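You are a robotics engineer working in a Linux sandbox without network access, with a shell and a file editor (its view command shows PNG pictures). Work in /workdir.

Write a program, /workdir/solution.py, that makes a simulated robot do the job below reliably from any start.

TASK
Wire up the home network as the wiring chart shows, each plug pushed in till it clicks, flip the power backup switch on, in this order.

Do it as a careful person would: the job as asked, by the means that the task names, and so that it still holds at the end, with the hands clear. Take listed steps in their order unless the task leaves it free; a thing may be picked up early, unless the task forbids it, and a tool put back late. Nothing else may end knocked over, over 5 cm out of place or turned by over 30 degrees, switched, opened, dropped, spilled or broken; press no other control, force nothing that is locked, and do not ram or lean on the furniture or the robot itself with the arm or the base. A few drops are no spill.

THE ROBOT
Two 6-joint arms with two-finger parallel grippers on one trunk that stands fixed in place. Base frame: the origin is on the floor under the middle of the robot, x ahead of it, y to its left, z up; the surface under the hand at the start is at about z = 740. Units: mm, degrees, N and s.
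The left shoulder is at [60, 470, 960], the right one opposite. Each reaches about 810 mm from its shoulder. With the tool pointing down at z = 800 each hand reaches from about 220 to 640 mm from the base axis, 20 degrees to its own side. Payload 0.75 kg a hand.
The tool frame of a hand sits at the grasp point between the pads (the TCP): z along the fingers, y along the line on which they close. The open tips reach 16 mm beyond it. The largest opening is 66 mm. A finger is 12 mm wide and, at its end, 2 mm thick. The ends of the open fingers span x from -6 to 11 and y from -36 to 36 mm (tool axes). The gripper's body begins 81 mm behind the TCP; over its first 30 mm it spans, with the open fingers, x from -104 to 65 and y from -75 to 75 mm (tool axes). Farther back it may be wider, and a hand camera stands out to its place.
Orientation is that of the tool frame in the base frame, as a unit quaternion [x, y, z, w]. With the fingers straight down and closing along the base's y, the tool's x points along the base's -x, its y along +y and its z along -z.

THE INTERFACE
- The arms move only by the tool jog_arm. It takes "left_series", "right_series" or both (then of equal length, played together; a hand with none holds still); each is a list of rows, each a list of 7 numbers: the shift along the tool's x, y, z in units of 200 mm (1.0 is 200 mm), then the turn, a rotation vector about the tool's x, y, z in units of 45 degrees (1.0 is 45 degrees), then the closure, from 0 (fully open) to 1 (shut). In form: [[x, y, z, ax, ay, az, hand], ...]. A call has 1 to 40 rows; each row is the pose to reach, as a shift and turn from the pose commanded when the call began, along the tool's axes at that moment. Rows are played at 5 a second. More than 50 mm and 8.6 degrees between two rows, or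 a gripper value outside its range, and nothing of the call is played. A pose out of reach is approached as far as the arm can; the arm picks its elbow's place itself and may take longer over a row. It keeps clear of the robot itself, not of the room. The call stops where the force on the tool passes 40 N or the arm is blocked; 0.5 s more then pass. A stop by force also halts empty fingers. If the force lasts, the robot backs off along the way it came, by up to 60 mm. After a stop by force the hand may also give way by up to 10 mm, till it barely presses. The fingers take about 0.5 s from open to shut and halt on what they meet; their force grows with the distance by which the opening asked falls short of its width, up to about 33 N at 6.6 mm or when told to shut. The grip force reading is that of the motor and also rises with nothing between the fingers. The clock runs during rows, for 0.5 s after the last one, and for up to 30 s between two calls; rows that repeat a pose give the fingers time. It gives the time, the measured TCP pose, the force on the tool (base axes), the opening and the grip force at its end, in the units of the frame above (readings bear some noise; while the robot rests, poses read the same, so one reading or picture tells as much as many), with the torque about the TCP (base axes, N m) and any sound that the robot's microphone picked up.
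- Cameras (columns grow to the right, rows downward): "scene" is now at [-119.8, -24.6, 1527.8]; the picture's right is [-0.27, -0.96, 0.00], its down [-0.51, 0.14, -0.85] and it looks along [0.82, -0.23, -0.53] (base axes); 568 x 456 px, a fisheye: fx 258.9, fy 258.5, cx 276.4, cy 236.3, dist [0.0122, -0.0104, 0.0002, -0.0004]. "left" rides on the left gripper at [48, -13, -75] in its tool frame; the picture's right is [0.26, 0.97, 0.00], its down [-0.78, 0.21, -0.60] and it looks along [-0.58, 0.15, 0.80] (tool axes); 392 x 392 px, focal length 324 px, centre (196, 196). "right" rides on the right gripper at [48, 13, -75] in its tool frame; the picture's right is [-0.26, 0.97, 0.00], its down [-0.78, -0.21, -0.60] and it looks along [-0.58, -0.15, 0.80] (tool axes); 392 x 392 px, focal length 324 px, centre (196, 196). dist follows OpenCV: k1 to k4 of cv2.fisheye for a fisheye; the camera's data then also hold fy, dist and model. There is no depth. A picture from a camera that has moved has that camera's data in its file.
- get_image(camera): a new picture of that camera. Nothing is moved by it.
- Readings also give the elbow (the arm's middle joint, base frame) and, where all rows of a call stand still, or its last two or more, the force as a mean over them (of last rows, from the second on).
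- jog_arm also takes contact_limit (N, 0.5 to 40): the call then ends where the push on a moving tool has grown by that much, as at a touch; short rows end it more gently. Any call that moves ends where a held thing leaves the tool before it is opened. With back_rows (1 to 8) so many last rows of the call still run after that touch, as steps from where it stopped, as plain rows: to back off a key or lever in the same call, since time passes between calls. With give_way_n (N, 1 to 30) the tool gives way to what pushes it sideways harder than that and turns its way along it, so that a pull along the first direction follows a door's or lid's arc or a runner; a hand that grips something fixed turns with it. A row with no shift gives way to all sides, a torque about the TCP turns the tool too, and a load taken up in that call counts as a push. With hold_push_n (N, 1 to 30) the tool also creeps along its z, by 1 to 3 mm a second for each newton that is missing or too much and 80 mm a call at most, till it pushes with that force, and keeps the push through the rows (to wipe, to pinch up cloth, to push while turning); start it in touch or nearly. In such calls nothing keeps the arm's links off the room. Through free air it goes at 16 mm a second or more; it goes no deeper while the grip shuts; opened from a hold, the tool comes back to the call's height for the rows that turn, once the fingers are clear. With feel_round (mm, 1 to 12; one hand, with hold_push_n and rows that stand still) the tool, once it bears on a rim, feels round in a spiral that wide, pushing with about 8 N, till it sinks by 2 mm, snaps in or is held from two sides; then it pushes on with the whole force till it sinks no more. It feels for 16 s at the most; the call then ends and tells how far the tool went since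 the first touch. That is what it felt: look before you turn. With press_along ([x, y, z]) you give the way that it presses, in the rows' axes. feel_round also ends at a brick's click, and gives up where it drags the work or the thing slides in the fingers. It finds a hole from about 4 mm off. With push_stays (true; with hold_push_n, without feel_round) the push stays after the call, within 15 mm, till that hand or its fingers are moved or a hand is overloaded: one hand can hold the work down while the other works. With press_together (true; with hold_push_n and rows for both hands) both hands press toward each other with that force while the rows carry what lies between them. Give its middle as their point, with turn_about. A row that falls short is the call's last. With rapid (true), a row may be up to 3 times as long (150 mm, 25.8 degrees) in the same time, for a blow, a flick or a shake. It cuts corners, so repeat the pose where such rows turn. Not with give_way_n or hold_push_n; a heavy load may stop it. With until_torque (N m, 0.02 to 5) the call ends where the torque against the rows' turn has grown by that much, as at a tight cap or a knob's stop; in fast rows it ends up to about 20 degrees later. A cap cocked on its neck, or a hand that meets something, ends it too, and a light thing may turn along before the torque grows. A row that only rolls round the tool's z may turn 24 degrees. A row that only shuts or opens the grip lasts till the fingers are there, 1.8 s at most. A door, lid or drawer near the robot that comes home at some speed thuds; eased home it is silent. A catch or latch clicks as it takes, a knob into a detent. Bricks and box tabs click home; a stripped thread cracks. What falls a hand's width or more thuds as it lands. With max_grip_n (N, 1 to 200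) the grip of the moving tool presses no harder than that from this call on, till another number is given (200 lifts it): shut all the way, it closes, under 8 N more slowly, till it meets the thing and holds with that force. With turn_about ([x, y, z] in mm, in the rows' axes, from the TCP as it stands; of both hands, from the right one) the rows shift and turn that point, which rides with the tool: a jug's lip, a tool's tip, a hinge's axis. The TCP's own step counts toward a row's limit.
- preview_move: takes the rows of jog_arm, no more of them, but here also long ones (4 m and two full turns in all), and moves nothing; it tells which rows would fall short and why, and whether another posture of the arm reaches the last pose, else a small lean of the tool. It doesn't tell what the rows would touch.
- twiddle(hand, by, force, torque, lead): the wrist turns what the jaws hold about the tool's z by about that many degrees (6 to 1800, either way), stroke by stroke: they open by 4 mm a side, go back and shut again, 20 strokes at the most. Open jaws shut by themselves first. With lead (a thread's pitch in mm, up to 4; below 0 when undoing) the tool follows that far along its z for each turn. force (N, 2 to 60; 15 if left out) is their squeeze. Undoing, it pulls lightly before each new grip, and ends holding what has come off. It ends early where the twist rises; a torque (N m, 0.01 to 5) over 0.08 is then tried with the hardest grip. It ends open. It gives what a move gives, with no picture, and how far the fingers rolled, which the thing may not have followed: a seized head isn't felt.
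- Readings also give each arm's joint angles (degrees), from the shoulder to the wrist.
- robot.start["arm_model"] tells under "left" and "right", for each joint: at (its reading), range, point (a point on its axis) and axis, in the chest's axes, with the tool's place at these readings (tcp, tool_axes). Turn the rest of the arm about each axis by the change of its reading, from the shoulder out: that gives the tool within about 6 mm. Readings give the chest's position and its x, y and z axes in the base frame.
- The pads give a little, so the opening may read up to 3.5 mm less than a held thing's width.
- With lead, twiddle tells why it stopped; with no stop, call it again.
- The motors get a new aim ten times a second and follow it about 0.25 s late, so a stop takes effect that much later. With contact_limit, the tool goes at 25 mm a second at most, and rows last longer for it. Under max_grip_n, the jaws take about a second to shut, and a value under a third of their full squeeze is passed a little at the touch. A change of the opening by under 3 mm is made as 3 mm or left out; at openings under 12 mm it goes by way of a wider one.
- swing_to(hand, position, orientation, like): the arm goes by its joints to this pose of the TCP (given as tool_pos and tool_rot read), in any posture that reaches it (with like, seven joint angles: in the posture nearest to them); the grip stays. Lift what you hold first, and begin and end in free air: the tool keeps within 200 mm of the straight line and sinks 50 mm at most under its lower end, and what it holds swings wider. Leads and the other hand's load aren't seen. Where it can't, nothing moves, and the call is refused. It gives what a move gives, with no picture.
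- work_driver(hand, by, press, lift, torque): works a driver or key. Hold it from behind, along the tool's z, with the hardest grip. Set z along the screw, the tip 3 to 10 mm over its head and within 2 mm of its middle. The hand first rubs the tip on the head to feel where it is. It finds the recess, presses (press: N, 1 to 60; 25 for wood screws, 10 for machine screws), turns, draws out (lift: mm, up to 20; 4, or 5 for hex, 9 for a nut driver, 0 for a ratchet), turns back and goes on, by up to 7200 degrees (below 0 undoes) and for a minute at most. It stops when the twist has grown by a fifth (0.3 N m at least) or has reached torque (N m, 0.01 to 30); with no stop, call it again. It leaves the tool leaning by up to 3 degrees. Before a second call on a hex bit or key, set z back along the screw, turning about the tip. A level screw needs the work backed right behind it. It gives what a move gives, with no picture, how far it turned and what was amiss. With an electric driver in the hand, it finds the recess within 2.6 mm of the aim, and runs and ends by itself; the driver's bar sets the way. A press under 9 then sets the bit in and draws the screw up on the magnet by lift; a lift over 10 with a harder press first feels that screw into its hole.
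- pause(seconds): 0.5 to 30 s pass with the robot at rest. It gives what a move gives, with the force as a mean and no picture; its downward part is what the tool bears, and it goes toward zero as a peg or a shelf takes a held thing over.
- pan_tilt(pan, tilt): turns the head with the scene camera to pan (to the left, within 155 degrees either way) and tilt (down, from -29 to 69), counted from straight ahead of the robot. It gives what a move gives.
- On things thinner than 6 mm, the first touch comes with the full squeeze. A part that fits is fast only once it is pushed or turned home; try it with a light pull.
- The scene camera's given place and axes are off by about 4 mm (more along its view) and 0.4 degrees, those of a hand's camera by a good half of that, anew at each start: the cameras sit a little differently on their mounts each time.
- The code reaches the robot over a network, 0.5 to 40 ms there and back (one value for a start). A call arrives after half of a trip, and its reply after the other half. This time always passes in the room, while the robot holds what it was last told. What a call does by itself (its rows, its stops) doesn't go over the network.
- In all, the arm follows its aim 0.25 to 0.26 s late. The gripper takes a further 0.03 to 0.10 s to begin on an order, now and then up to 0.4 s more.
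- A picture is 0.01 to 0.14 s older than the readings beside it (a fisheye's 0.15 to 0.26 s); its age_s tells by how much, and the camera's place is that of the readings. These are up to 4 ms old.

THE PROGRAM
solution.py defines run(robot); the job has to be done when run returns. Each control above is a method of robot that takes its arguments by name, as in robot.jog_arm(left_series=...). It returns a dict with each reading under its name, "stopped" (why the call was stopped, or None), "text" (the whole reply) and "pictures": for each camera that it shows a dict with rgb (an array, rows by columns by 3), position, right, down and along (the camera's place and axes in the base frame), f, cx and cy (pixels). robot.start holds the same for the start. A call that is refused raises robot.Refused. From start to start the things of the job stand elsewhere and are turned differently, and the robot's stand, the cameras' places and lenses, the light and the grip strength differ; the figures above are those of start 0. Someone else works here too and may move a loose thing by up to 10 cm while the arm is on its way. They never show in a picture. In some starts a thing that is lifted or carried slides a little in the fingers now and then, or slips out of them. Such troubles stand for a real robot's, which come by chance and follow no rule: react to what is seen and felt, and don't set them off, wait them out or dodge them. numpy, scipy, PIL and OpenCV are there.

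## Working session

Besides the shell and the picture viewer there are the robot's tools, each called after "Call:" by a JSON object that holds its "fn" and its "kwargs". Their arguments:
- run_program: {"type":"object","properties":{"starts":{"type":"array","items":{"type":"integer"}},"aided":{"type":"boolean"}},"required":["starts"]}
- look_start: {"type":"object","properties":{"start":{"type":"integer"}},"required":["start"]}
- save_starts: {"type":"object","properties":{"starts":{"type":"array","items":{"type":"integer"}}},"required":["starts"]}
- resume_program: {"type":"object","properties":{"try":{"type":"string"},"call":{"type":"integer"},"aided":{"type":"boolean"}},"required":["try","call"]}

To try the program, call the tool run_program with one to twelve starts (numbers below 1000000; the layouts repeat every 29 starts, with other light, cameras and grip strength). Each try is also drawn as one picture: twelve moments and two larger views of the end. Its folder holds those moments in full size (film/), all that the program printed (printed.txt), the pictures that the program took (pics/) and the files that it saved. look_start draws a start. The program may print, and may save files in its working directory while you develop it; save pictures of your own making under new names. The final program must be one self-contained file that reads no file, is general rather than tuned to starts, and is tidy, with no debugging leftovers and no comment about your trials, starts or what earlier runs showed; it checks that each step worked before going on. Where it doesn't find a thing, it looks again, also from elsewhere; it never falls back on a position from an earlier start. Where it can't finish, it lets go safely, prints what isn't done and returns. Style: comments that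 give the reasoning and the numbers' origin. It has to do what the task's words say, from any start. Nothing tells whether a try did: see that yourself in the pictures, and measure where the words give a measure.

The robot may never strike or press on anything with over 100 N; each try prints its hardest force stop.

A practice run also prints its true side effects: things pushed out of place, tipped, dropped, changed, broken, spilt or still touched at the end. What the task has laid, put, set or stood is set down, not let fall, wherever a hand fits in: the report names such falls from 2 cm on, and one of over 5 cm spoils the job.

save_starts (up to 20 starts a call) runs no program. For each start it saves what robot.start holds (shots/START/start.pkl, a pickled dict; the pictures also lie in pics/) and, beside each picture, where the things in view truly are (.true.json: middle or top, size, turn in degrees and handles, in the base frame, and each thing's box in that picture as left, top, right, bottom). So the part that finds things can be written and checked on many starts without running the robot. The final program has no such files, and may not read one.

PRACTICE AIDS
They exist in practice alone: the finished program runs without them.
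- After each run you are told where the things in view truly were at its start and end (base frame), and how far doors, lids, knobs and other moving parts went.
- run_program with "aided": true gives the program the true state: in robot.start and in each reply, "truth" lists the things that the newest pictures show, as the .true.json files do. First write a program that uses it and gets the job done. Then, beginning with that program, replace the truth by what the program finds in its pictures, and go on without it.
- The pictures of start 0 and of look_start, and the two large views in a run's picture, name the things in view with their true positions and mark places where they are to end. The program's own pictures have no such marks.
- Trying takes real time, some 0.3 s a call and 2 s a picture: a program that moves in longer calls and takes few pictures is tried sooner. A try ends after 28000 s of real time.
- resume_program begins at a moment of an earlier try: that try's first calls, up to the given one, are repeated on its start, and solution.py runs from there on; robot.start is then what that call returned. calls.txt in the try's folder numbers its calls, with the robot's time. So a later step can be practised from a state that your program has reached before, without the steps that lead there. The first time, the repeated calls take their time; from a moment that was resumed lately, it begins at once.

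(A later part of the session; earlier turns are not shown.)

View /workdir/v/a.png

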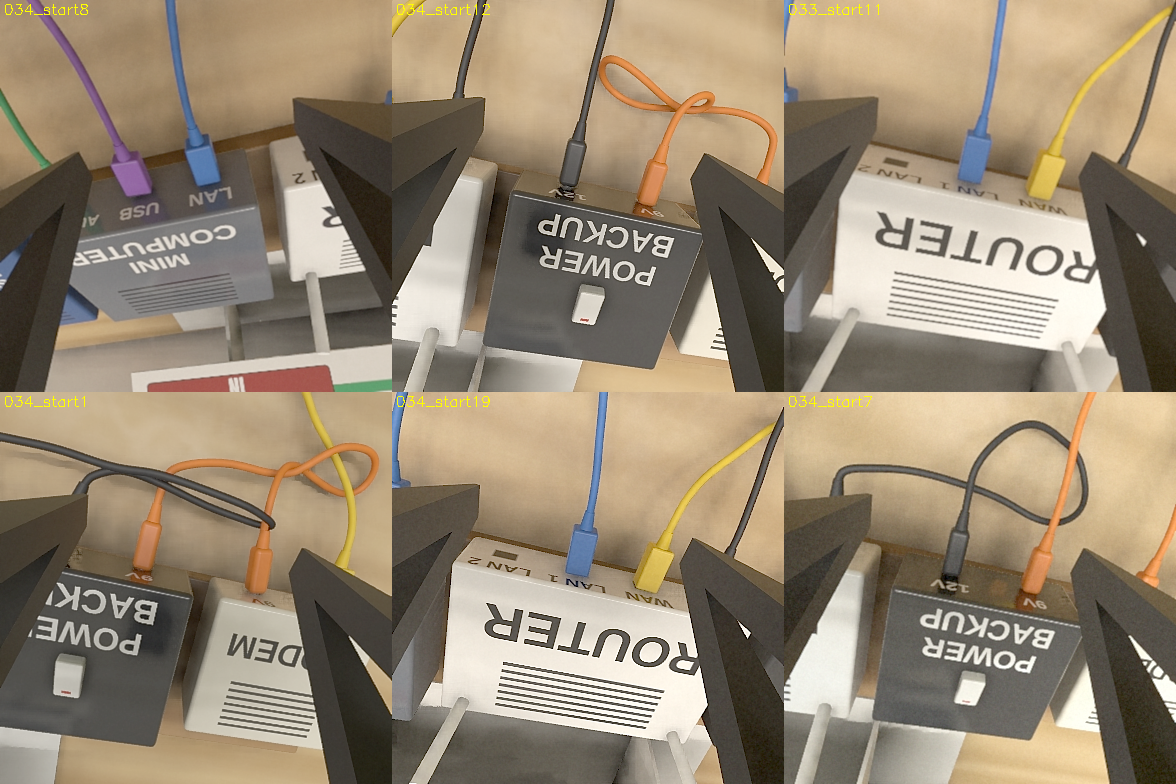

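```bash
cd /workdir; wc -l src/*; cat src/p5_job.py
```

```text
   176 src/p0_head.py
   288 src/p1_row.py
   350 src/p2_arm.py
   269 src/p3_plugs.py
   173 src/p4_plan.py
   920 src/p5_job.py
  2176 total


# ------------------------------------------------------------------------------------------------
# The job
# ------------------------------------------------------------------------------------------------
# The rocker switch, by triangulation: its near end, which is pressed for on, and the red mark on
# its far end when it is off and when it is on.
ROCKER, MARK_OFF, MARK_ON = np.array([(51, 160, 75), (66, 160, 74.2), (64, 160, 77.5)])
# A plug in the fingers: its pose in the tool frame, as last seen and when the fingers had just
# shut; the socket that it is meant for; and its pose where it was taken.
Held = namedtuple('Held', 'colour pose gripped socket origin')


class Job:
    def __init__(self, robot):
        self.robot = robot
        self.arms = [Arm(robot, hand, pose()) for hand in ('left', 'right')]
        self.active = None
        self.middle = 0.0               # the row's y straight ahead of the robot
        self.seated = {}                # socket: colour
        self.loose = []                 # Sightings
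        self.traces = {colour: np.zeros(PLAN.shape[:2], np.float32) for colour in CHART}
        self.bad_pinches = []           # places at which a cable could not be gripped
        self.held = None
        self.switched = False

    # ---- getting to know the place

    def prepare(self):
        """Finds the row, then lets each arm learn its errors from pictures of it."""
        for arm in self.arms:           # out of the scene camera's way
            arm.move(tool_pose((300, 420 * arm.side, TABLE_Z + 310)))
        for pan, tilt in ((0, 48), (-15, 40), (15, 55)):
            self.robot.pan_tilt(pan=pan, tilt=tilt)
            row, score = find_row(self.robot.get_image(camera='scene')['pictures']['scene'])
            if score > .6:
                break
        else:
            raise Setback('the row of devices was not found')
        self.middle = -row[1, 3]
        for arm in self.arms:
            arm.row = row
            arm.adopt(arm.errors)
        for arm in self.arms[::-1]:
            self.use(arm)
            self.calibrate(arm)

    def calibrate(self, arm):
        # From high and safe to low and close, with all joints at various angles.
        views = [tool_pose((x, self.middle + y * arm.side, z), yaw * arm.side, pitch)
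                 for x, y, z, yaw, pitch in (
                     (-150, 250, 170, 0, 10), (-100, 330, 130, -25, 5), (-110, 300, 70, -20, 30),
                     (-80, 200, 65, 20, 20), (-140, 130, 120, 25, 25), (-90, 60, 110, -20, 25),
                     (-60, 30, 60, 0, 35), (-160, 50, 70, -15, 20))]
        arm.move(views[0])
        pictures = []
        for opening in (30, FULL_OPENING):
            arm.grip(opening)
            pictures.append((arm.picture(), arm.opening))
        arm.measure_mount(pictures)
        for view in views:
            arm.move(view)
            arm.orient(arm.picture(), arm.unhidden())
        if len(arm.fixes) < 5:
            raise Setback(f'the {arm.hand} hand could not make out the row')

    def park(self, arm):
        arm.travel(tool_pose((-220, self.middle + 420 * arm.side, 250)))

    def use(self, arm):
        """Only one arm works at a time; the other waits high up on its own side."""
        if self.active not in (None, arm):
            self.park(self.active)
        self.active = arm

    # ---- looking

    def observe(self, sockets_too=False):
        """Takes a picture with the working hand, and learns from the row in it."""
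        arm = self.active
        rgb, known = arm.picture(), arm.unhidden()
        for socket, colour in self.seated.items():
            known &= ~silhouette(arm.camera, colour, home(socket), 4)
        own = self.held and silhouette(arm.camera, self.held.colour, arm.tool @ self.held.pose, 8)
        arm.orient(rgb, known & ~own if self.held else known)
        return View(rgb, arm.camera, arm.unhidden() if sockets_too else known, sockets_too or bool(self.held))

    def face(self, point, distance, yaws=(0,), arms=None, steepest=-20):
        """Brings a hand's camera over a point, as steeply as it can be.  Tells whether one can."""
        arms = arms or sorted(self.arms, key=lambda arm: -arm.side * (point[1] - self.middle))
        for pitch, turned, arm in ((p, y, a) for p in range(steepest, 41, 10) for a in arms
                                   for y in (*yaws, -25 * a.side)):
            tool = tool_pose((0, 0, 0), turned, pitch)
            # The fingers hide the lower part of the picture, so the point goes above its middle.
            tool = pose(point - apply(tool @ arm.mount, (0, -.1 * distance, distance))) @ tool
            if tool[2, 3] > 65 and arm.reaches(tool) and not collides(
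                    tool, FULL_OPENING, obstacles(self.seated), 12):
                self.use(arm)
                arm.travel(tool)
                if arm.opening < 50:
                    arm.grip(FULL_OPENING)
                return True
        return False

    def look(self, point, *how):
        """Looks down on a point and notes what lies around it.  Returns the View, or None."""
        if not self.face(np.array(point, float), *how):
            return None
        view = self.observe()
        seen = view.at(view.table, plan_at(CABLE)) > .9
        for colour, trace in self.traces.items():
            trace[seen] = view.at(view.lead[colour], plan_at(CABLE))[seen]
        found = [plug for colour in CHART if self.open_sockets(colour)
                 for plug in view.loose_plugs(colour)]
        self.loose = found + [old for old in self.loose if not view.shows(old.pose) and not any(
            new.colour == old.colour and np.linalg.norm((new.pose - old.pose)[:2, 3]) < 25
            for new in found)]
        return view

    def open_sockets(self, colour):
        return [socket for socket in CHART[colour][1:] if socket not in self.seated]

    def anchors(self, colour):
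        """The places where a lead's cable comes out of its seated plugs."""
        return [np.array([-BODY - SLEEVE, SOCKET_Y[socket]])
                for socket in CHART[colour][1:] if socket in self.seated]

    def sighted(self, colour):
        return [plug for plug in self.loose if plug.colour == colour]

    def forget(self, colour):
        self.loose = [plug for plug in self.loose if plug.colour != colour]
        self.traces[colour][:] = 0

    def missing(self, colour):
        return len(self.sighted(colour)) < len(self.open_sockets(colour))

    def search(self, colour, places):
        """Looks at one place after another till no loose plug of this colour is missing."""
        for x, y in places:
            if self.missing(colour):
                self.look((x, y, 0), 290)

    def sweep(self, colour, yaw):
        """Searches the whole table, first along the lead's cable and before its socket."""
        self.forget(colour)
        socket = np.linalg.norm(PLAN - (-130, SOCKET_Y[self.open_sockets(colour)[0]]), axis=-1) < 2
        unseen = (np.abs(PLAN - (-170, 5)) < (155, 435)).all(-1)
        for _ in range(20):
            if not (self.missing(colour) and unseen.any()):
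                return
            away = cv2.distanceTransform(np.uint8((self.traces[colour] < .5) & ~socket), cv2.DIST_L2, 3)
            x, y = PLAN[unseen][away[unseen].argmin()]
            unseen &= np.linalg.norm(PLAN - (x, y), axis=-1) > 50
            view = self.look((np.clip(x, -250, -60), y, 0), 290, [yaw])
            if view:                    # a plug is found only where 30 mm show all round it
                hidden = view.at(view.known, plan_at(CABLE)) < .9
                unseen &= widened(hidden, 30) | (np.linalg.norm(PLAN - view.camera[:2, 3], axis=-1) > 300)

    def survey(self):
        # Pictures from 290 mm span 340 mm, so places 150 mm apart show everything twice.
        for y in np.arange(370, -400, -150):
            for x in (-250, -115):
                self.look((x, y, 0), 290)

    def course(self, colour):
        """The places that a lead covers: the largest patch of its colour, bridged where others
        cross it.  That leaves out shadows which pass for black."""
        mask = cv2.morphologyEx((self.traces[colour] > .5).astype(np.uint8), cv2.MORPH_OPEN, np.ones((2, 2)))
        labels = cv2.connectedComponents(cv2.dilate(mask, np.ones((17, 17))))[1] * mask
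        return PLAN[labels == np.bincount(labels[labels > 0], minlength=2)[1:].argmax() + 1]

    def clutter(self, colour):
        """A map of what is in a lead's way: the other leads, and all under the finished ones."""
        others = sum(trace for name, trace in self.traces.items() if name != colour)
        loops = [under_loop(name) for name in CHART if name != colour and not self.open_sockets(name)]
        return np.clip(others + sum(loops), 0, 1)

    # ---- dragging leads into the open

    def open_end(self, colour):
        """The place midway between a loose lead's plugs."""
        plugs, course = [plug.pose[:2, 3] for plug in self.sighted(colour)], self.course(colour)
        return np.mean(plugs if len(plugs) == 2 else course[course[:, 0] > course[:, 0].max() - 50], 0)

    def pinch_pose(self, arm, yaw, pitch, place, leans):
        """The hand on a cable; near the robot it has to lean away from the trunk.  Or None."""
        tools = (pinch(place, yaw, pitch, lean) for lean in leans)
        return next((tool for tool in tools if arm.reaches(tool, WRIST_REACH - 10)
                     and not collides(tool, 20, obstacles(self.seated))), None)

    def ways_to_pinch(self, place, direction, arms):
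        """The arms, yaws and pitches with which a cable can be pinched, best first."""
        # Of the two ways round, the hand takes the one that points away from its own side.
        ways = [(arm, wrapped(2 * (direction + 70 * arm.side)) / 2 - 70 * arm.side, pitch)
                for pitch in (0, 20, -20, 35)
                for arm in sorted(arms, key=lambda arm: -arm.side * (place[1] - self.middle))]
        # Leaning by more than 10 degrees, the upper finger would pass over the cable.
        return [way for way in ways if self.pinch_pose(*way, place, (0, 10)) is not None]

    def pinches(self, colour, merit):
        """Places to pinch a cable and its direction there, best first.

        Their merit is given for each place of the lead's course, as mm from its ends.
        """
        course = self.course(colour)
        if len(course) < 400:           # less than a third of a lead
            return
        merit = (merit - 400 * on_plan(cv2.blur(self.clutter(colour), (25, 25)), course)
                 - 5 * np.maximum(0, EDGE - course[:, 0]))
        for place in self.bad_pinches:
            merit[np.linalg.norm(course - place, axis=1) < 15] = 0
        while merit.max() > 80:         # nearer to an end, the lead no longer follows as a whole
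            near = np.linalg.norm(course - course[merit.argmax()], axis=1) < 11
            merit[near] = 0
            place = course[near].mean(0)
            along = np.linalg.svd(course[near] - place)[2][0]
            yield place, np.degrees(np.arctan2(along[1], along[0]))

    def useful_drags(self, colour, bend, avoid):
        """The drags that leave a lead's plugs easier to take than now, best first.

        The lead has to get off the places that are marked in the map `avoid`.
        """
        course, front, clutter = self.course(colour), self.open_end(colour), self.clutter(colour)
        away = np.linalg.norm(course - bend, axis=1)
        ends = course[away > min(np.linalg.norm(front - bend), away.max()) - 35]
        crowding, others = cv2.blur(clutter, (41, 41)), widened(clutter, 12)
        sockets = np.array([(0, SOCKET_Y[socket]) for socket in CHART[colour][1:]])
        _, helper, pitch = self.inserters(colour, CHART[colour][1])[0]

        def trouble(drag):
            plugs, whole = dragged(ends[::8], drag), dragged(course[::8], drag)
            middle = dragged(front, drag)
            pointing = middle - drag.places[-1]
            tool = tool_pose((*plugs.mean(0), 20), np.degrees(np.arctan2(pointing[1], pointing[0])), pitch)
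            # When the first end is plugged in, the other one is pulled to within 220 mm of it.
            way = max(sockets - middle, key=np.linalg.norm)
            pulled = plugs + way * max(0, 1 - 220 / np.linalg.norm(way))
            return (30 * on_plan(crowding, plugs, 1).mean() + 6 * on_plan(clutter, whole, 1).mean()
                    + 2.5 * on_plan(crowding, pulled, 1).mean() + max(0, np.linalg.norm(way) - 270) / 60
                    + ramp(helper.stretch(tool), WRIST_REACH - 60, WRIST_REACH)
                    + 3 * ramp(plugs[:, 0].min(), EDGE + 70, EDGE + 20)
                    + min(5, on_plan(avoid, whole).sum()))

        def effort(drag):
            sweeping = np.mean([on_plan(others, dragged(course[::8], drag, k)).mean() for k in range(11, 32, 4)])
            return (1 + np.linalg.norm(np.diff(drag.places, axis=0), axis=1).sum() / 600
                    + drag.squeeze / 15 + 10 * sweeping)

        as_it_lies = trouble(Drag([bend], [0], 0))
        options = [(trouble(drag) + effort(drag), drag) for drag in drags(bend, front)]
        return [drag for cost, drag in sorted(options, key=lambda option: option[0])[:25] if cost < as_it_lies]

    def plan_drag(self, colour, avoid, arms):
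        """The arm and its poses for dragging a lead to a better place, or None."""
        if not len(self.course(colour)):
            return None
        away = np.linalg.norm(self.course(colour) - self.open_end(colour), axis=1)
        pinches = ((bend, self.ways_to_pinch(bend, direction, arms))
                   for bend, direction in self.pinches(colour, away))
        for bend, ways in islice((pinch for pinch in pinches if pinch[1]), 3):
            options = self.useful_drags(colour, bend, avoid)
            if not options:
                break
            for drag, (arm, yaw, pitch) in product(options, ways):
                tools = list(takewhile(lambda tool: tool is not None, (
                    self.pinch_pose(arm, yaw + drag.turns[k], pitch, drag.places[k], (0, 10, 20, 30))
                    for k in (31, 23, 15, 7, 0))))
                if len(tools) == 5:
                    return arm, tools[::-1]
        return None

    def draw_out(self, colour, avoid):
        """Drags a lead by its bend, if that helps.  Tells whether it touched the lead."""
        plan = self.plan_drag(colour, avoid, self.arms)
        if plan:
            arm, tools = plan
            self.look((*tools[0][:2, 3], 0), 220, [arm.yaw(tools[0])], [arm])
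            plan = self.plan_drag(colour, avoid, [arm])
        if plan is None:
            return False
        arm, tools = plan
        front = self.open_end(colour)
        end = self.drag(colour, arm, tools, 18)     # the fingertips pass over loose plugs
< truncated lines 294-618 >
...-230, self.middle + 30 * arm.side, shape_of(colour).height / 2))

    def lay_down(self, spot):
        arm = self.active
        tool = spot @ inverse(self.held.pose)
        tool = pose((0, 0, max(0, .8 - lowest_tip(tool, 0)))) @ tool
        arm.travel(pose((0, 0, 20)) @ tool, 80)
        arm.move(pose((0, 0, 5)) @ tool, step=6)
        arm.move(tool, step=3)
        self.let_go()

    def let_go(self):
        """Opens the fingers and rises; if a cable holds them back, it tries to slip it off."""
        arm, self.held = self.active, None
        for opening, aside in ((arm.opening + 12, 0), (45, 0), (14, 20), (14, -40)):
            arm.grip(opening)
            try:
                if aside:
                    arm.move(pose((0, aside, 0)) @ arm.tool, step=8)
                arm.move(pose((-8, 0, 50)) @ arm.tool, step=12)
                return
            except Setback:
                continue
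        raise Setback(f'the {arm.hand} hand is caught')

    # ---- plugging in

    def push(self, offset):
        """One try at the socket with the tip set off by (y, z).  Returns how it ended, and where."""
        arm, (colour, held, _, socket, _) = self.active, self.held
        nose = shape_of(colour).nose
        tip = held @ pose((BODY / 2 + nose, 0, 0))
        mouth = np.array([0, SOCKET_Y[socket], SOCKET_Z])
        goal = pose(mouth + (0, *offset))
        # Once all joints have taken up their slack in a run-up, small steps stay within 0.5 mm.
        arm.move(pose((-24, 0, 0)) @ goal @ inverse(tip))
        slack = []
        for _ in range(20):
            off = difference(arm.tool @ tip, goal)
            if off[0] > (-2.2 if np.hypot(*off[1:3]) < .9 else -1):
                break
            if not arm.nudge(np.r_[3.5 if off[0] < -8 else 1.5 if off[0] < -2.2 else .6, -.4 * off[1:]]):
                return 'blocked', None
            slack.append(arm.lag)
        if np.hypot(*off[1:3]) > 1.3 or len(slack) < 3:
            return 'blocked', None
        slack, force, landed = np.mean(slack[-3:], 0), 0.0, None
        clicks = arm.heard.count('snap')
        # A nose that has gone in askew jams, and is freed by rocking the plug about its tip.
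        tilt, tilts = 0, [2, 4, 6, 3, 0, -2, -4, -6, -3, 0]
        for _ in range(50):
            before = (arm.tool @ tip)[:3, 3]
            # Outside, the tip is steered to the goal; inside, the socket guides it.
            aside = (goal[:3, 3] - before) * [0, .5, .5] * (before[0] < 1.2)
            target = pose(before + aside + (1.2, 0, 0), turn(y=tilt)) @ inverse(tip)
            going = arm.press(target, slack, (force, 0, 0), before)
            now = (arm.tool @ tip)[:3, 3] - mouth
            if landed is None and now[0] > -.3:
                landed = now[1:]
            if arm.heard.count('snap') > clicks:
                if going:               # a last push, to be sure that it is all the way in
                    arm.press(pose((.6, 0, 0)) @ arm.tool, slack, (min(force, 12), 0, 0), before)
                break
            # On a device's front the tip gives by under 1 mm; with 11 N it is 4 mm into a socket.
            if not going or not tilts or (now[0] < 2.4 and force > 11):
                break
            if force > 19 and now[0] - before[0] < .5:
                tilt = tilts.pop(0)
            # The arm's spring is about 2.6 N per mm: what the step fell short is asked as force.
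            # Sockets take up to 19 N, and with the joints' friction 40 N stop the arm.
            force = np.clip(force + 2.6 * (1.2 - (now[0] - before[0])), 0, 21)
        arm.aim(arm.angles)
        clicked = arm.heard.count('snap') > clicks and now[0] > nose - 7
        return 'home' if clicked else 'missed' if now[0] < 2.4 else 'stuck', now[1:] if landed is None else landed

    def back_off(self):
        arm = self.active
        arm.move(pose((-8, 0, 0)) @ arm.tool, step=2)
        away = -BODY / 2 - shape_of(self.held.colour).nose - 42 - (arm.tool @ self.held.pose)[0, 3]
        arm.move(pose((away, 0, 0)) @ arm.tool, step=6)

    def plug_in(self):
        """Pushes the held plug home.  After a miss the likeliest place left is tried next."""
        arm, colour, socket = self.active, self.held.colour, self.held.socket
        places = lattice(np.arange(-5, 5.1, .25), np.arange(-6, 6.1, .25), [0])[:, :2]
        belief = (1 + (places ** 2 / [1.0, 1.7]).sum(1) / 3) ** -2.5

        def catches(landed):            # a socket's funnel takes a tip that is 1.5 mm off
            return ramp(np.abs(places - landed).max(1), 2.0, 1.0)

        offset, endings = np.zeros(2), Counter()
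        while endings.total() < 9 and endings['stuck'] < 2 and endings['missed'] < 5:
            self.check_grip()
            tool = home(socket) @ inverse(self.held.pose)
            if not arm.reaches(tool, 600) or collides(tool, arm.opening, obstacles([]), -1):
                raise Setback('the plug has tipped in the fingers')
            ending, landed = self.push(offset)
            if ending == 'home':
                self.seated[socket] = colour
                self.let_go()
                return
            endings[ending] += 1
            if ending != 'blocked':
                belief = belief * (1 - (.9 if ending == 'missed' else .3) * catches(landed))
                offset = max(places[::7], key=lambda place: belief @ catches(place))
            self.back_off()
        raise Setback('the plug would not go in')

    def handle(self, plug, socket, grasp):
        """Takes a plug and plugs it in or lays it down, then looks where its lead has got to.

        Tells whether all went as planned.
        """
        arm, colour, went_well = grasp.arm, plug.colour, True
        places = [other.pose[:2, 3] for other in self.sighted(colour) if other is not plug]
        try:
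            grasp = self.take(plug, socket, grasp)
            if self.liftable(colour):
                places.insert(0, self.lift_out())
            if grasp.socket:
                before = pose((-shape_of(colour).nose - 42, 0, 0)) @ home(socket)
                arm.travel(before @ inverse(self.held.pose), 90)
                self.plug_in()
        except Setback as setback:
            print(f'{colour} plug: {setback}')
            went_well = False
        self.forget(colour)
        if socket not in self.seated:
            places[:0] = self.put_down() + [plug.pose[:2, 3]]
        # An end that is dragged follows the other one.
        between = (plug.pose[1, 3] + SOCKET_Y[socket]) / 2
        self.search(colour, places + [(-130, between), (-220, plug.pose[1, 3])])
        return went_well

    def put_down(self):
        """Empties the working hand and lifts it.  Returns the place of a plug that it let go."""
        arm = self.active
        if self.holding():
            spot = self.free_spot()
            try:
                self.lay_down(spot)
                return [spot[:2, 3]]
            except Setback as setback:  # then it goes down right where it is
                print(f'Setback: {setback}')
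                arm.move(pose((0, 0, min(0, 3 - lowest_tip(arm.tool, 0)))) @ arm.tool, step=6)
        places = [arm.tool[:2, 3]] if self.held else []
        if self.held or arm.tool[2, 3] < 60:
            self.let_go()
        return places

    def look_closely(self, plug, arm):
        """Things move, so a plug is taken only after a close look.  Returns that View."""
        view = self.look(plug.pose[:3, 3], 190, [heading(plug.pose)], [arm])
        self.loose = [other for other in self.loose if other is not plug]
        found = any(np.linalg.norm((new.pose - plug.pose)[:2, 3]) < 25 for new in self.sighted(plug.colour))
        body = apply(plug.pose, lattice(np.arange(-12, 13, 2), np.arange(-4, 5, 2), [0]))
        if view and not found and view.at(view.lead[plug.colour], body[None]).mean() > .25:
            # It is still there, but something hangs over it.
            self.loose.append(plug._replace(view=view, covered=np.ones(len(ALONG), bool)))
        return view

    def wire(self, colour):
        """Works on one lead till both its ends are in, or till it seems no use."""
        sweeps, tugs, swings, mishaps, drags_tried, close = 0, 0, 0, 0, Counter(), None
        for _ in range(30):
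            if not self.open_sockets(colour) or sweeps > 2 or self.popped():
                return
            plug, socket, grasp = self.choose(colour, close)
            if grasp and plug.view is not close:
                close = self.look_closely(plug, grasp.arm)
                continue
            ready = self.liftable(colour) and grasp and grasp.cost < 5 and mishaps < 2
            if not ready and self.make_room(colour, drags_tried, mishaps):
                continue
            if plug is None and self.anchors(colour) and swings < sweeps:
                swings += 1
                if self.swing(colour):
                    continue
            if plug and not ready and tugs < 3 and (
                    grasp is None or grasp.cost > 8 or mishaps > 1 or self.caught(plug, socket)):
                tugs, mishaps = tugs + 1, 0
                if self.tug(plug, socket):
                    continue
            if grasp:
                mishaps += not self.handle(plug, socket, grasp)
            else:
                self.sweep(colour, (0, -40, 40)[sweeps])
                sweeps += 1

    # ---- checking

    def popped(self):
        return any('pop' in arm.heard for arm in self.arms)

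    def inspect(self):
        """Looks at every plug in its socket; one that has come out has to be plugged in again."""
        for arm in self.arms:
            arm.heard = ''
        view = None
        for socket in sorted(self.seated, key=lambda socket: -self.active.side * SOCKET_Y[socket]):
            colour, fits = self.seated[socket], []
            for yaw in (None, 0, 35, -35):      # at first, the last picture may do
                if yaw is not None and self.face(home(socket)[:3, 3] - (0, 40 * self.active.side, 0), 190, [yaw]):
                    view = self.observe(sockets_too=True)
                if view and view.shows(home(socket)):
                    fits.append(fit_seated(colour, view, home(socket)))
                # Plugs that are home are seen at -1 to 2 mm, those that are 3 mm out at about -2.
                depths = [plug[0, 3] + BODY / 2 for plug, agreement in fits if agreement > .7]
                if depths and np.median(depths) > -.75:
                    break
            plug, agreement = max(fits, key=lambda fit: fit[1], default=(None, 0))
            if agreement < .5:
                del self.seated[socket]
            elif np.median(depths or plug[0, 3] + BODY / 2) < -1.25:
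                self.reseat(socket, plug)
                view = None

    def reseat(self, socket, plug):
        """Takes a plug that hangs half out of its socket and pushes it home again."""
        colour = self.seated.pop(socket)
        _, arm, pitch = self.inserters(colour, socket)[0]
        shape = shape_of(colour)
        grasp = Grasp(0, arm, plug @ hold(colour, pitch), shape.width + 10, socket)
        self.hover(arm, grasp.tool, 40)
        self.come_down(grasp, shape.height)
        self.seize(colour, plug, socket)
        self.back_off()
        self.plug_in()

    def wire_all(self):
        """Wires lead after lead.  The sockets are inspected at the end, and after any pop."""
        self.survey()
        tries, inspected = Counter(), False
        for _ in range(40):
            todo = [colour for colour in CHART if self.open_sockets(colour) and tries[colour] < 3]
            try:
                if self.popped() or not (todo or inspected):
                    self.inspect()
                    inspected = True
                elif todo:
                    tries[todo[0]] += 1
                    inspected = False
                    self.wire(todo[0])
                else:
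                    return
            except TROUBLES as setback:
                print(f'Setback: {setback}')
                self.put_down()

    # ---- the switch

    def switch_is_on(self):
        """Tells by the red mark, which rises by 3 mm; seen from a low angle that shifts it."""
        arm = self.active
        if not self.face(MARK_ON, 170, [0], [arm], 20):
            raise Setback('the switch can\'t be looked at')
        rgb = arm.picture()
        arm.orient(rgb, arm.unhidden())
        pixels = project(arm.camera, lattice(np.arange(58, 74, .25), np.arange(154, 166, .25), [75]))
        colours = sample(rgb.astype(np.float32), pixels[None])[0] + 8
        red = np.log(colours[:, 0] / colours[:, 1])
        weight = np.clip(red - (np.median(red) + red.max()) / 2, 0, None) + 1e-9
        off, on = np.linalg.norm(project(arm.camera, [MARK_OFF, MARK_ON]) - weight @ pixels / weight.sum(), axis=1)
        return on < off

    def flip_switch(self):
        """Presses the rocker's near end down with the shut fingertips, mm by mm, till it clicks."""
        arm = self.arms[0]
        self.use(arm)
        # Pitched like this, the tips touch with one corner and the hand stays off the chart.
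        tool = tool_pose((0, 0, 0), 0, 25)
        tool = pose(ROCKER - apply(tool, FINGER[2])) @ tool
        self.switch_is_on()             # its picture lets the arm learn this posture
        for _ in range(3):
            arm.travel(pose((0, 0, 25)) @ tool)
            arm.grip(0)
            arm.move(pose((0, 0, 9)) @ tool, step=6)
            arm.nudge(difference(pose((0, 0, 6)) @ tool, arm.tool))
            clicks = arm.heard.count('click')
            for _ in range(12):         # 6 mm of way, then at most 15 N on the arm's spring
                step = difference(tool, arm.tool) / 2
                if not arm.nudge(np.r_[step[:2], -1, step[3:]]) or arm.heard.count('click') > clicks:
                    break
            arm.move(pose((0, 0, 30)) @ arm.tool, step=8)
            self.switched = self.switch_is_on()
            if self.switched:
                return

    def withdraw(self):
        """Lays down whatever is held and takes the working hand away from the table."""
        if self.active:
            self.put_down()
            self.park(self.active)


def run(robot):
    job = Job(robot)
    try:
        job.prepare()
        job.wire_all()
        if len(job.seated) == 2 * len(CHART):   # the power comes on only when all is wired
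            job.flip_switch()
    except TROUBLES as setback:
        print(f'Stopped: {setback}')
    try:
        job.withdraw()
    except TROUBLES as setback:
        print(f'The hand could not be withdrawn: {setback}')
    undone = [f'{colour} lead to {device} {label}' for colour in CHART
              for device, label in job.open_sockets(colour)] + ['power backup switch'] * (not job.switched)
    print('Not done: ' + ', '.join(undone) if undone else 'All leads are plugged in and the switch is on.')
```

```bash
cd /workdir; sed -n 292,620p src/p5_job.py
```

```text
    def drag(self, colour, arm, tools, height):
        """Pinches a cable at the first pose and takes it through the others, lifted by `height`.

        Returns the pose at which it was let go.
        """
        try:
            self.hover(arm, tools[0], height + 12)
            self.come_down(Grasp(0, arm, pose((0, 0, -1)) @ tools[0], 18, None), CABLE + 3)
            arm.grip(0)
            if not 1 < arm.opening < CABLE + 2:
                raise Setback(f'the fingers closed to {arm.opening:.1f} mm on the cable')
            for tool in tools:
                if np.linalg.norm(difference(pose((0, 0, height)) @ tool, arm.tool)) > 10:
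                    arm.move(pose((0, 0, height)) @ tool, step=12)
            arm.move(pose((0, 0, 5)) @ tools[-1], step=5)
        except Setback as setback:
            print(f'{colour} lead: {setback}')
            self.bad_pinches.append(tools[0][:2, 3])
        end = arm.tool
        self.forget(colour)
        self.let_go()
        return end

    def make_room(self, colour, tries, mishaps):
        """Drags a lead into the open, or another one off its plugs.  Tells whether it did."""
        # Only a plug, or cables side by side, fill two thirds of such a square.
        plugs = cv2.blur(self.traces[colour], (13, 13)) > .67
        hampered = plugs & self.missing(colour)
        for plug in self.sighted(colour):
            # Dragging may tangle leads, so a plug that is only hemmed in is first tried from above.
            if min(place[0] for place in finger_places(plug)) > (2 if mishaps else 3.2):
                hampered |= np.linalg.norm(PLAN - plug.pose[:2, 3], axis=-1) < BODY / 2
        jobs = [] if keyed(colour) else [(colour, np.zeros_like(plugs))]
        jobs += [(other, widened(plugs, 25)) for other in CHART
                 if other != colour and (self.traces[other] * widened(hampered, 9)).sum() > 25]
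        for name, avoid in jobs:
            if len(self.open_sockets(name)) == 2 and tries[name] < 3:
                tries[name] += 1
                if self.draw_out(name, avoid):
                    return True
        return False

    # ---- getting past finished leads

    def loops_beside(self, socket):
        """The finished leads, but for those that hang round this socket."""
        return [colour for colour in CHART if not self.open_sockets(colour) and np.prod(
            [SOCKET_Y[end] - SOCKET_Y[socket] for end in CHART[colour][1:]]) > 0]

    def caught(self, plug, socket):
        """How far (mm) behind a plug its cable last passes under such a lead, or 0.

        A plug that is carried off from there hooks that lead and pulls it out of its socket.
        """
        own = self.traces[plug.colour]
        places = cable_behind(own, plug.pose)[0]
        places = np.linspace(places, np.vstack([places[1:], places[-1:]]), 5, False, axis=1).reshape(-1, 2)
        loops = sum((self.traces[colour] for colour in self.loops_beside(socket)), 0 * own)
        under = np.flatnonzero((on_plan(loops, places) > .5) & (on_plan(own, places) < .5))
        return under[-1] if len(under) > 1 else 0

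    def tugs(self, plug, socket):
        """Pulls that bring a plug back to where its cable lies clear: place, direction and end."""
        places, yaws = cable_behind(self.traces[plug.colour], plug.pose)
        others = np.uint8(sum(self.traces.values()) > .5)
        cv2.polylines(others, [np.int32(places - PLAN[0, 0])[:, ::-1].copy()], False, 0, 10)
        behind = 5 * np.arange(len(places))
        costs = (40 * on_plan(cv2.blur(np.float32(others), (31, 31)), places, 1) + behind / 80
                 + 3 * ramp(places[:, 0], -90, -40) + 9 * (on_plan(self.traces[plug.colour], places) < .5)
                 + 9 * (behind < self.caught(plug, socket) + 25))
        for place in self.bad_pinches:
            costs[np.linalg.norm(places - place, axis=1) < 15] = 9
        for k in takewhile(lambda k: costs[k] < 6, np.argsort(costs)):
            end = places[k] + toward(yaws[k]) * min(behind[k] + BODY + SLEEVE, 120)
            # The shortest cables are 310 mm long; a fifth of what is left has to stay slack.
            if EDGE < end[0] < -60 and all(np.linalg.norm(end - anchor) < .8 * (310 - behind[k])
                                           for anchor in self.anchors(plug.colour)):
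                yield places[k], yaws[k], end

    def swings(self, colour):
        """Pulls that swing a half-wired lead round its socket, so that its plug trails behind."""
        (anchor,), (socket,) = self.anchors(colour), self.open_sockets(colour)
        away = np.linalg.norm(self.course(colour) - anchor, axis=1)
        # Nearer to the socket than 230 mm, the cable may be off the table.
        for place, direction in self.pinches(colour, 230 - abs(away - 230)):
            end = anchor + .9 * turn(z=40 * outward(colour, socket))[:2, :2] @ (place - anchor)
            yield place, direction, np.clip(end, (EDGE + 40, -400), (-120, 400))

    def plan_pull(self, pulls):
        """The arm and its poses for the first of these pulls that can be made, or None."""
        for place, direction, end in pulls:
            for way in self.ways_to_pinch(place, direction, self.arms):
                tools = [self.pinch_pose(*way, point, (0, 10)) for point in (place, end)]
                if tools[1] is not None:
                    return way[0], tools
        return None

    def pull(self, colour, pulls):
        """Moves a plug by pulling on its cable.  Tells whether it touched the lead."""
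        places = [plug.pose[:2, 3] for plug in self.sighted(colour)]
        plan = self.plan_pull(pulls)
        if plan is None:
            return False
        arm, tools = plan
        self.drag(colour, arm, tools, 35)           # the fingertips pass over hanging cables
        self.look((*tools[0][:2, 3], 0), 290)
        self.search(colour, places + [tools[1][:2, 3]])
        return True

    def tug(self, plug, socket):
        self.look(apply(plug.pose, (-80, 0, 0)), 220)
        return self.pull(plug.colour, self.tugs(plug, socket))

    def swing(self, colour):
        """Brings a plug to light that is hidden or hangs over the table's edge."""
        for place, _, _ in islice(self.swings(colour), 1):
            self.look((*place, 0), 220)
        return self.pull(colour, self.swings(colour))

    def carrying(self, place, yaw):
        """The hand's pose with the held plug's cable hanging down at a place, or as near it as the
        arm gets.  The cable's stiffness carries it 80 mm back; tipping the plug up adds reach."""
        arm = self.active
        for shift, share, tip in product(range(0, 501, 25), (1, .5, 0), (0, 20, 40)):
            plug = (pose(np.add(place, (0, shift * arm.side, 0)), turn(z=share * yaw))
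                    @ pose((80 - .75 * tip, 0, 0), turn(y=-tip)))
            if arm.reaches(plug @ inverse(self.held.pose)):
                return plug @ inverse(self.held.pose)
        raise Setback('the lead can\'t be lifted out')

    def lift_out(self):
        """Lifts the held lead till it hangs free, which slips it out of the others and untwists it,
        and lays it out behind the finished ones.  Returns where its free end is to be expected."""
        arm, (colour, held, _, socket, origin) = self.active, self.held
        height, side, end = HANGING[CHART[colour][0]], outward(colour, socket), SOCKET_Y[socket]
        if arm not in (way[1] for way in self.inserters(colour, socket)):
            side, end = -arm.side, self.middle - 150 * arm.side     # toward the other arm
        arm.travel(self.carrying((-240, origin[1, 3], height), 0), 70)
        arm.move(self.carrying((-270, np.clip(end - 290 * side, -400, 400), height), 70 * side))
        arm.call('pause', seconds=3)    # the lead swings by 80 mm, and comes to rest in that time
        # Going aside about as fast as down, the hand lays the cable out without a coil.
        arm.move(self.carrying((-170, end - 30 * side, 75), 60 * side))
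        self.held = self.held._replace(origin=arm.tool @ held)
        return landing(end, side)

    # ---- choosing

    def inserters(self, colour, socket):
        """The arms and pitches with which a plug can be pushed into a socket, best first."""
        ways = []
        for arm, pitch in product(self.arms, PITCHES):
            tool = home(socket) @ hold(colour, pitch)
            cost = abs(pitch - PITCHES[0]) / 100 + max(0, arm.stretch(tool) - 555) / 25
            if cost < 1.7 and arm.reaches(tool, 600) and not collides(tool, 20, obstacles([])):
                ways.append((cost, arm, pitch))
        return sorted(ways, key=lambda way: way[0])

    def socket_for(self, plug):
        """The socket that a plug is to go to, and what that costs."""
        colour, sockets = plug.colour, self.open_sockets(plug.colour)
        rest = [other.pose[:2, 3] for other in self.sighted(colour)
                if other is not plug] or self.course(colour)
        if len(sockets) == 1 or not len(rest):
            return sockets[0], 3 * bool(self.caught(plug, sockets[0]))
        # A lead keeps the bend of its U, so the left end gets the left socket.  Otherwise the lead
        # is twisted, and then it rolls the other plug over or stands up in a coil.
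        left = turn(z=heading(plug.pose))[:2, 1]
        side = np.copysign(1, (plug.pose[:2, 3] - np.mean(rest, 0)) @ left)
        socket = sockets[int(side < 0)]
        if CHART[colour][0] == 'jack':  # this lead is limp, and has no room beside the speaker
            return sockets[1], .5 * (side > 0)
        if self.liftable(colour):
            crowding = cv2.blur(self.clutter(colour), (101, 101))
            return socket, 5 * on_plan(crowding, landing(SOCKET_Y[socket], side))[0]
        crossing = ramp(side * (plug.pose[:2, 3] - home(socket)[:2, 3]) @ left, 0, 90)
        return socket, 12 * crossing + 3 * bool(self.caught(plug, socket))

    def liftable(self, colour):
        """Whether a lead may be lifted out: it is loose, and it doesn't matter how its plugs land."""
        return not keyed(colour) and len(self.open_sockets(colour)) == 2

    def plan_grasp(self, plug, socket, arms=None):
        """The cheapest grasp of a loose plug, or None."""
        boxes = obstacles(self.seated)
        ways = [(*way, socket) for way in self.inserters(plug.colour, socket)]
        ways += [(2 + abs(pitch - 26) / 100, arm, pitch, None) for arm in self.arms
                 for pitch in (26, 34, 42, 10, 0, -15)]
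        # Right under a seated plug's cable, the fingers would push on that and loosen the plug.
        risk = 4 * any(plug.pose[0, 3] > -85 and abs(plug.pose[1, 3] - SOCKET_Y[taken]) < 22
                       for taken in self.seated)
        options = [(risk + cost + effort, arm, aim if low < CABLE else None, (pitch, along, low, room))
                   for cost, along, low, room in finger_places(plug)
                   for effort, arm, pitch, aim in ways if arm in (arms or self.arms)]
        for cost, arm, aim, how in sorted(options, key=lambda option: option[0]):
            tool, opening = tool_at(plug, *how)
            if (arm.stretch(tool) < WRIST_REACH and not collides(tool, opening, boxes)
                    and arm.reaches(tool) and arm.reaches(pose((0, 0, 30)) @ tool, WRIST_REACH + 5)):
                return Grasp(cost, arm, tool, opening, aim)
        return None

    def choose(self, colour, close):
        """The end of a lead to take next, its socket and its grasp; None for what there isn't."""
        choices = [(100, None, None, None)]
        for plug in self.sighted(colour):
            socket, cost = self.socket_for(plug)
            grasp = self.plan_grasp(plug, socket)
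            # A plug in the close view needs no second look.
            cost += (grasp.cost if grasp else 50) - .6 * (plug.view is close)
            choices.append((cost, plug, socket, grasp))
        return min(choices, key=lambda choice: choice[0])[1:]

    # ---- taking and laying down

    def take(self, plug, socket, grasp):
        """Grips a plug that has just been looked at, and lifts it.  Returns the grasp used."""
        arm, colour = grasp.arm, plug.colour
        # The view from above gave the plug's place.  One from the side tells its tilt, which has
        # to be right within 3 degrees or the nose jams, and one from behind its roll.
        views = [plug.view]
        yaws = sorted(heading(plug.pose) + np.array([-65, 65]),
                      key=lambda yaw: abs(wrapped(yaw - arm.bearing(grasp.tool))))
        if self.face(plug.pose[:3, 3], 200, yaws, [arm], 0):
            views.append(self.observe())
        self.hover(arm, grasp.tool, 28)
        views.append(self.observe())
        lying, agreement = max((fit_lying(colour, views, plug.pose, 8, roll) for roll in (-15, 15)),
                               key=lambda fit: fit[1])
        if agreement < .7:
            raise Setback('the plug is no longer where it was')
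        grasp = self.plan_grasp(plug._replace(pose=lying), socket, [arm])
        if grasp is None:
            raise Setback('the plug lies so that the hand can\'t take it')
        self.come_down(grasp, shape_of(colour).height)
        self.seize(colour, lying, socket)
        if plug.covered[ALONG > 0].any() or lying[0, 3] > -70:      # out from under what is over it
            arm.move(pose(turn(z=heading(lying)) @ (-25, 0, 6)) @ arm.tool, step=8)
        arm.move(pose((0, 0, 45)) @ arm.tool, step=12)
        return grasp

    def hover(self, arm, tool, height):
        """Brings a hand over a pose.  It comes shut, so no raised cable gets between the fingers."""
        self.use(arm)
        arm.grip(2)
        arm.travel(pose((0, 0, height)) @ tool, 90)

    def come_down(self, grasp, height):
        """Opens the fingers just over the top of a thing, and lowers them beside it."""
        arm, up = grasp.arm, np.cross(grasp.tool[:3, 1], np.cross((0, 0, 1), grasp.tool[:3, 1]))
        arm.move(pose(up * (height + 5)) @ grasp.tool)
        arm.nudge(difference(pose(up * (height + 2.5)) @ grasp.tool, arm.tool))
        arm.grip(grasp.opening)
        arm.nudge(difference(pose(up * (height - 1)) @ grasp.tool, arm.tool))
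        free = arm.support
        for above in np.linspace(height - 1, 0, 4)[1:]:
            if arm.support < free + 8:
                arm.nudge(difference(pose(up * above) @ grasp.tool, arm.tool) * [.5, .5, 1, .5, .5, .5])
        for _ in range(3):              # fingers that bear on the table can't shut
            if arm.support > free + 8:
                arm.nudge(np.r_[up, 0, 0, 0])
        arm.lag = np.clip(arm.lag, -SLACK, SLACK)

    def seize(self, colour, plug, socket):
        arm = self.active
        arm.grip(0)
        # The pads give by about 1 mm.  A wider grip has caught a cable as well.
        if not -2.5 < arm.opening - shape_of(colour).width < 1:
            raise Setback(f'the fingers closed to {arm.opening:.1f} mm on the plug')
        # The fingers have centred the plug and turned it into their plane.
        seen = inverse(arm.tool) @ plug
        tilt = np.degrees(np.arctan2(-seen[2, 0], seen[0, 0]))
        gripped = pose(seen[:3, 3] * [1, 0, 1], turn(y=tilt))
        self.held = Held(colour, gripped, gripped, socket, plug)

    def holding(self):
        return self.held and self.active.opening > shape_of(self.held.colour).width - 3.5

    def check_grip(self):
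        """Measures the held plug anew, and makes sure that it still sits as it was gripped."""
        arm, colour, gripped = self.active, self.held.colour, self.held.gripped
        if not self.holding():
            raise Setback('the plug slipped out of the fingers')
        view = self.observe()
        plug, agreement = fit_held(colour, view, arm.tool @ gripped)
        if agreement < .75:
            plug, agreement = fit_held(colour, view, arm.tool @ gripped, 5)
        self.held = self.held._replace(pose=inverse(arm.tool) @ plug)
        slip = difference(self.held.pose, gripped)
        if agreement < .6 or np.linalg.norm(slip[:3]) > 4 or np.linalg.norm(slip[3:]) > 8:
            raise Setback('the plug has shifted in the fingers')

    def free_spot(self):
        """A clear place where the held plug can be laid, and taken again for its socket.

        A cable that is bent or pushed together throws its plug about, so the plug is swung round
        the lead's middle, about 170 mm behind where it lay.
        """
        arm, (colour, held, _, socket, plug) = self.active, self.held
        grip = inverse(held)
        mess = cv2.blur(self.clutter(colour), (39, 61)) + 2 * cv2.blur(self.clutter(colour), (23, 41))
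        ways = self.inserters(colour, socket)
        ways = [way for way in ways if way[0] < ways[0][0] + .3]
        bend = apply(plug, (-170, 0, 0))
        fixed = [anchor[1] for anchor in self.anchors(colour)]
        spots = []
        for x, y in lattice(np.arange(-280, -75, 10), np.arange(-400, 400, 8), [0])[:, :2].astype(int):
            natural = np.degrees(np.arctan2(y - bend[1], x - bend[0]))
            cost = (20 * mess[x - PLAN[0, 0, 0], y - PLAN[0, 0, 1]] + abs(x + 130) / 300
                    + (abs(y - plug[1, 3]) + abs(y - SOCKET_Y[socket])) / 300
                    + abs(np.hypot(x - bend[0], y - bend[1]) - 170) / (60 if fixed else 200)
                    + sum(2 * ramp(np.hypot(x, y - end), 190, 130) for end in fixed))
            spots += [(cost + abs(off) / (40 if fixed else 200), (x, y), natural + off)
                      for off in (-40, -20, 0, 20, 40)]
        for _, place, yaw in sorted(spots):
            spot = pose((*place, shape_of(colour).height / 2), turn(z=yaw))
            if (arm.stretch(spot @ grip) < WRIST_REACH and any(
                    other.stretch(spot @ hold(colour, pitch)) < WRIST_REACH - 20 for _, other, pitch in ways)
                    and arm.reaches(spot @ grip)):
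                return spot
        return pose((-230, self.middle + 30 * arm.side, shape_of(colour).height / 2))

    def lay_down(self, spot):
        arm = self.active
        tool = spot @ inverse(self.held.pose)
        tool = pose((0, 0, max(0, .8 - lowest_tip(tool, 0)))) @ tool
        arm.travel(pose((0, 0, 20)) @ tool, 80)
        arm.move(pose((0, 0, 5)) @ tool, step=6)
        arm.move(tool, step=3)
        self.let_go()
```

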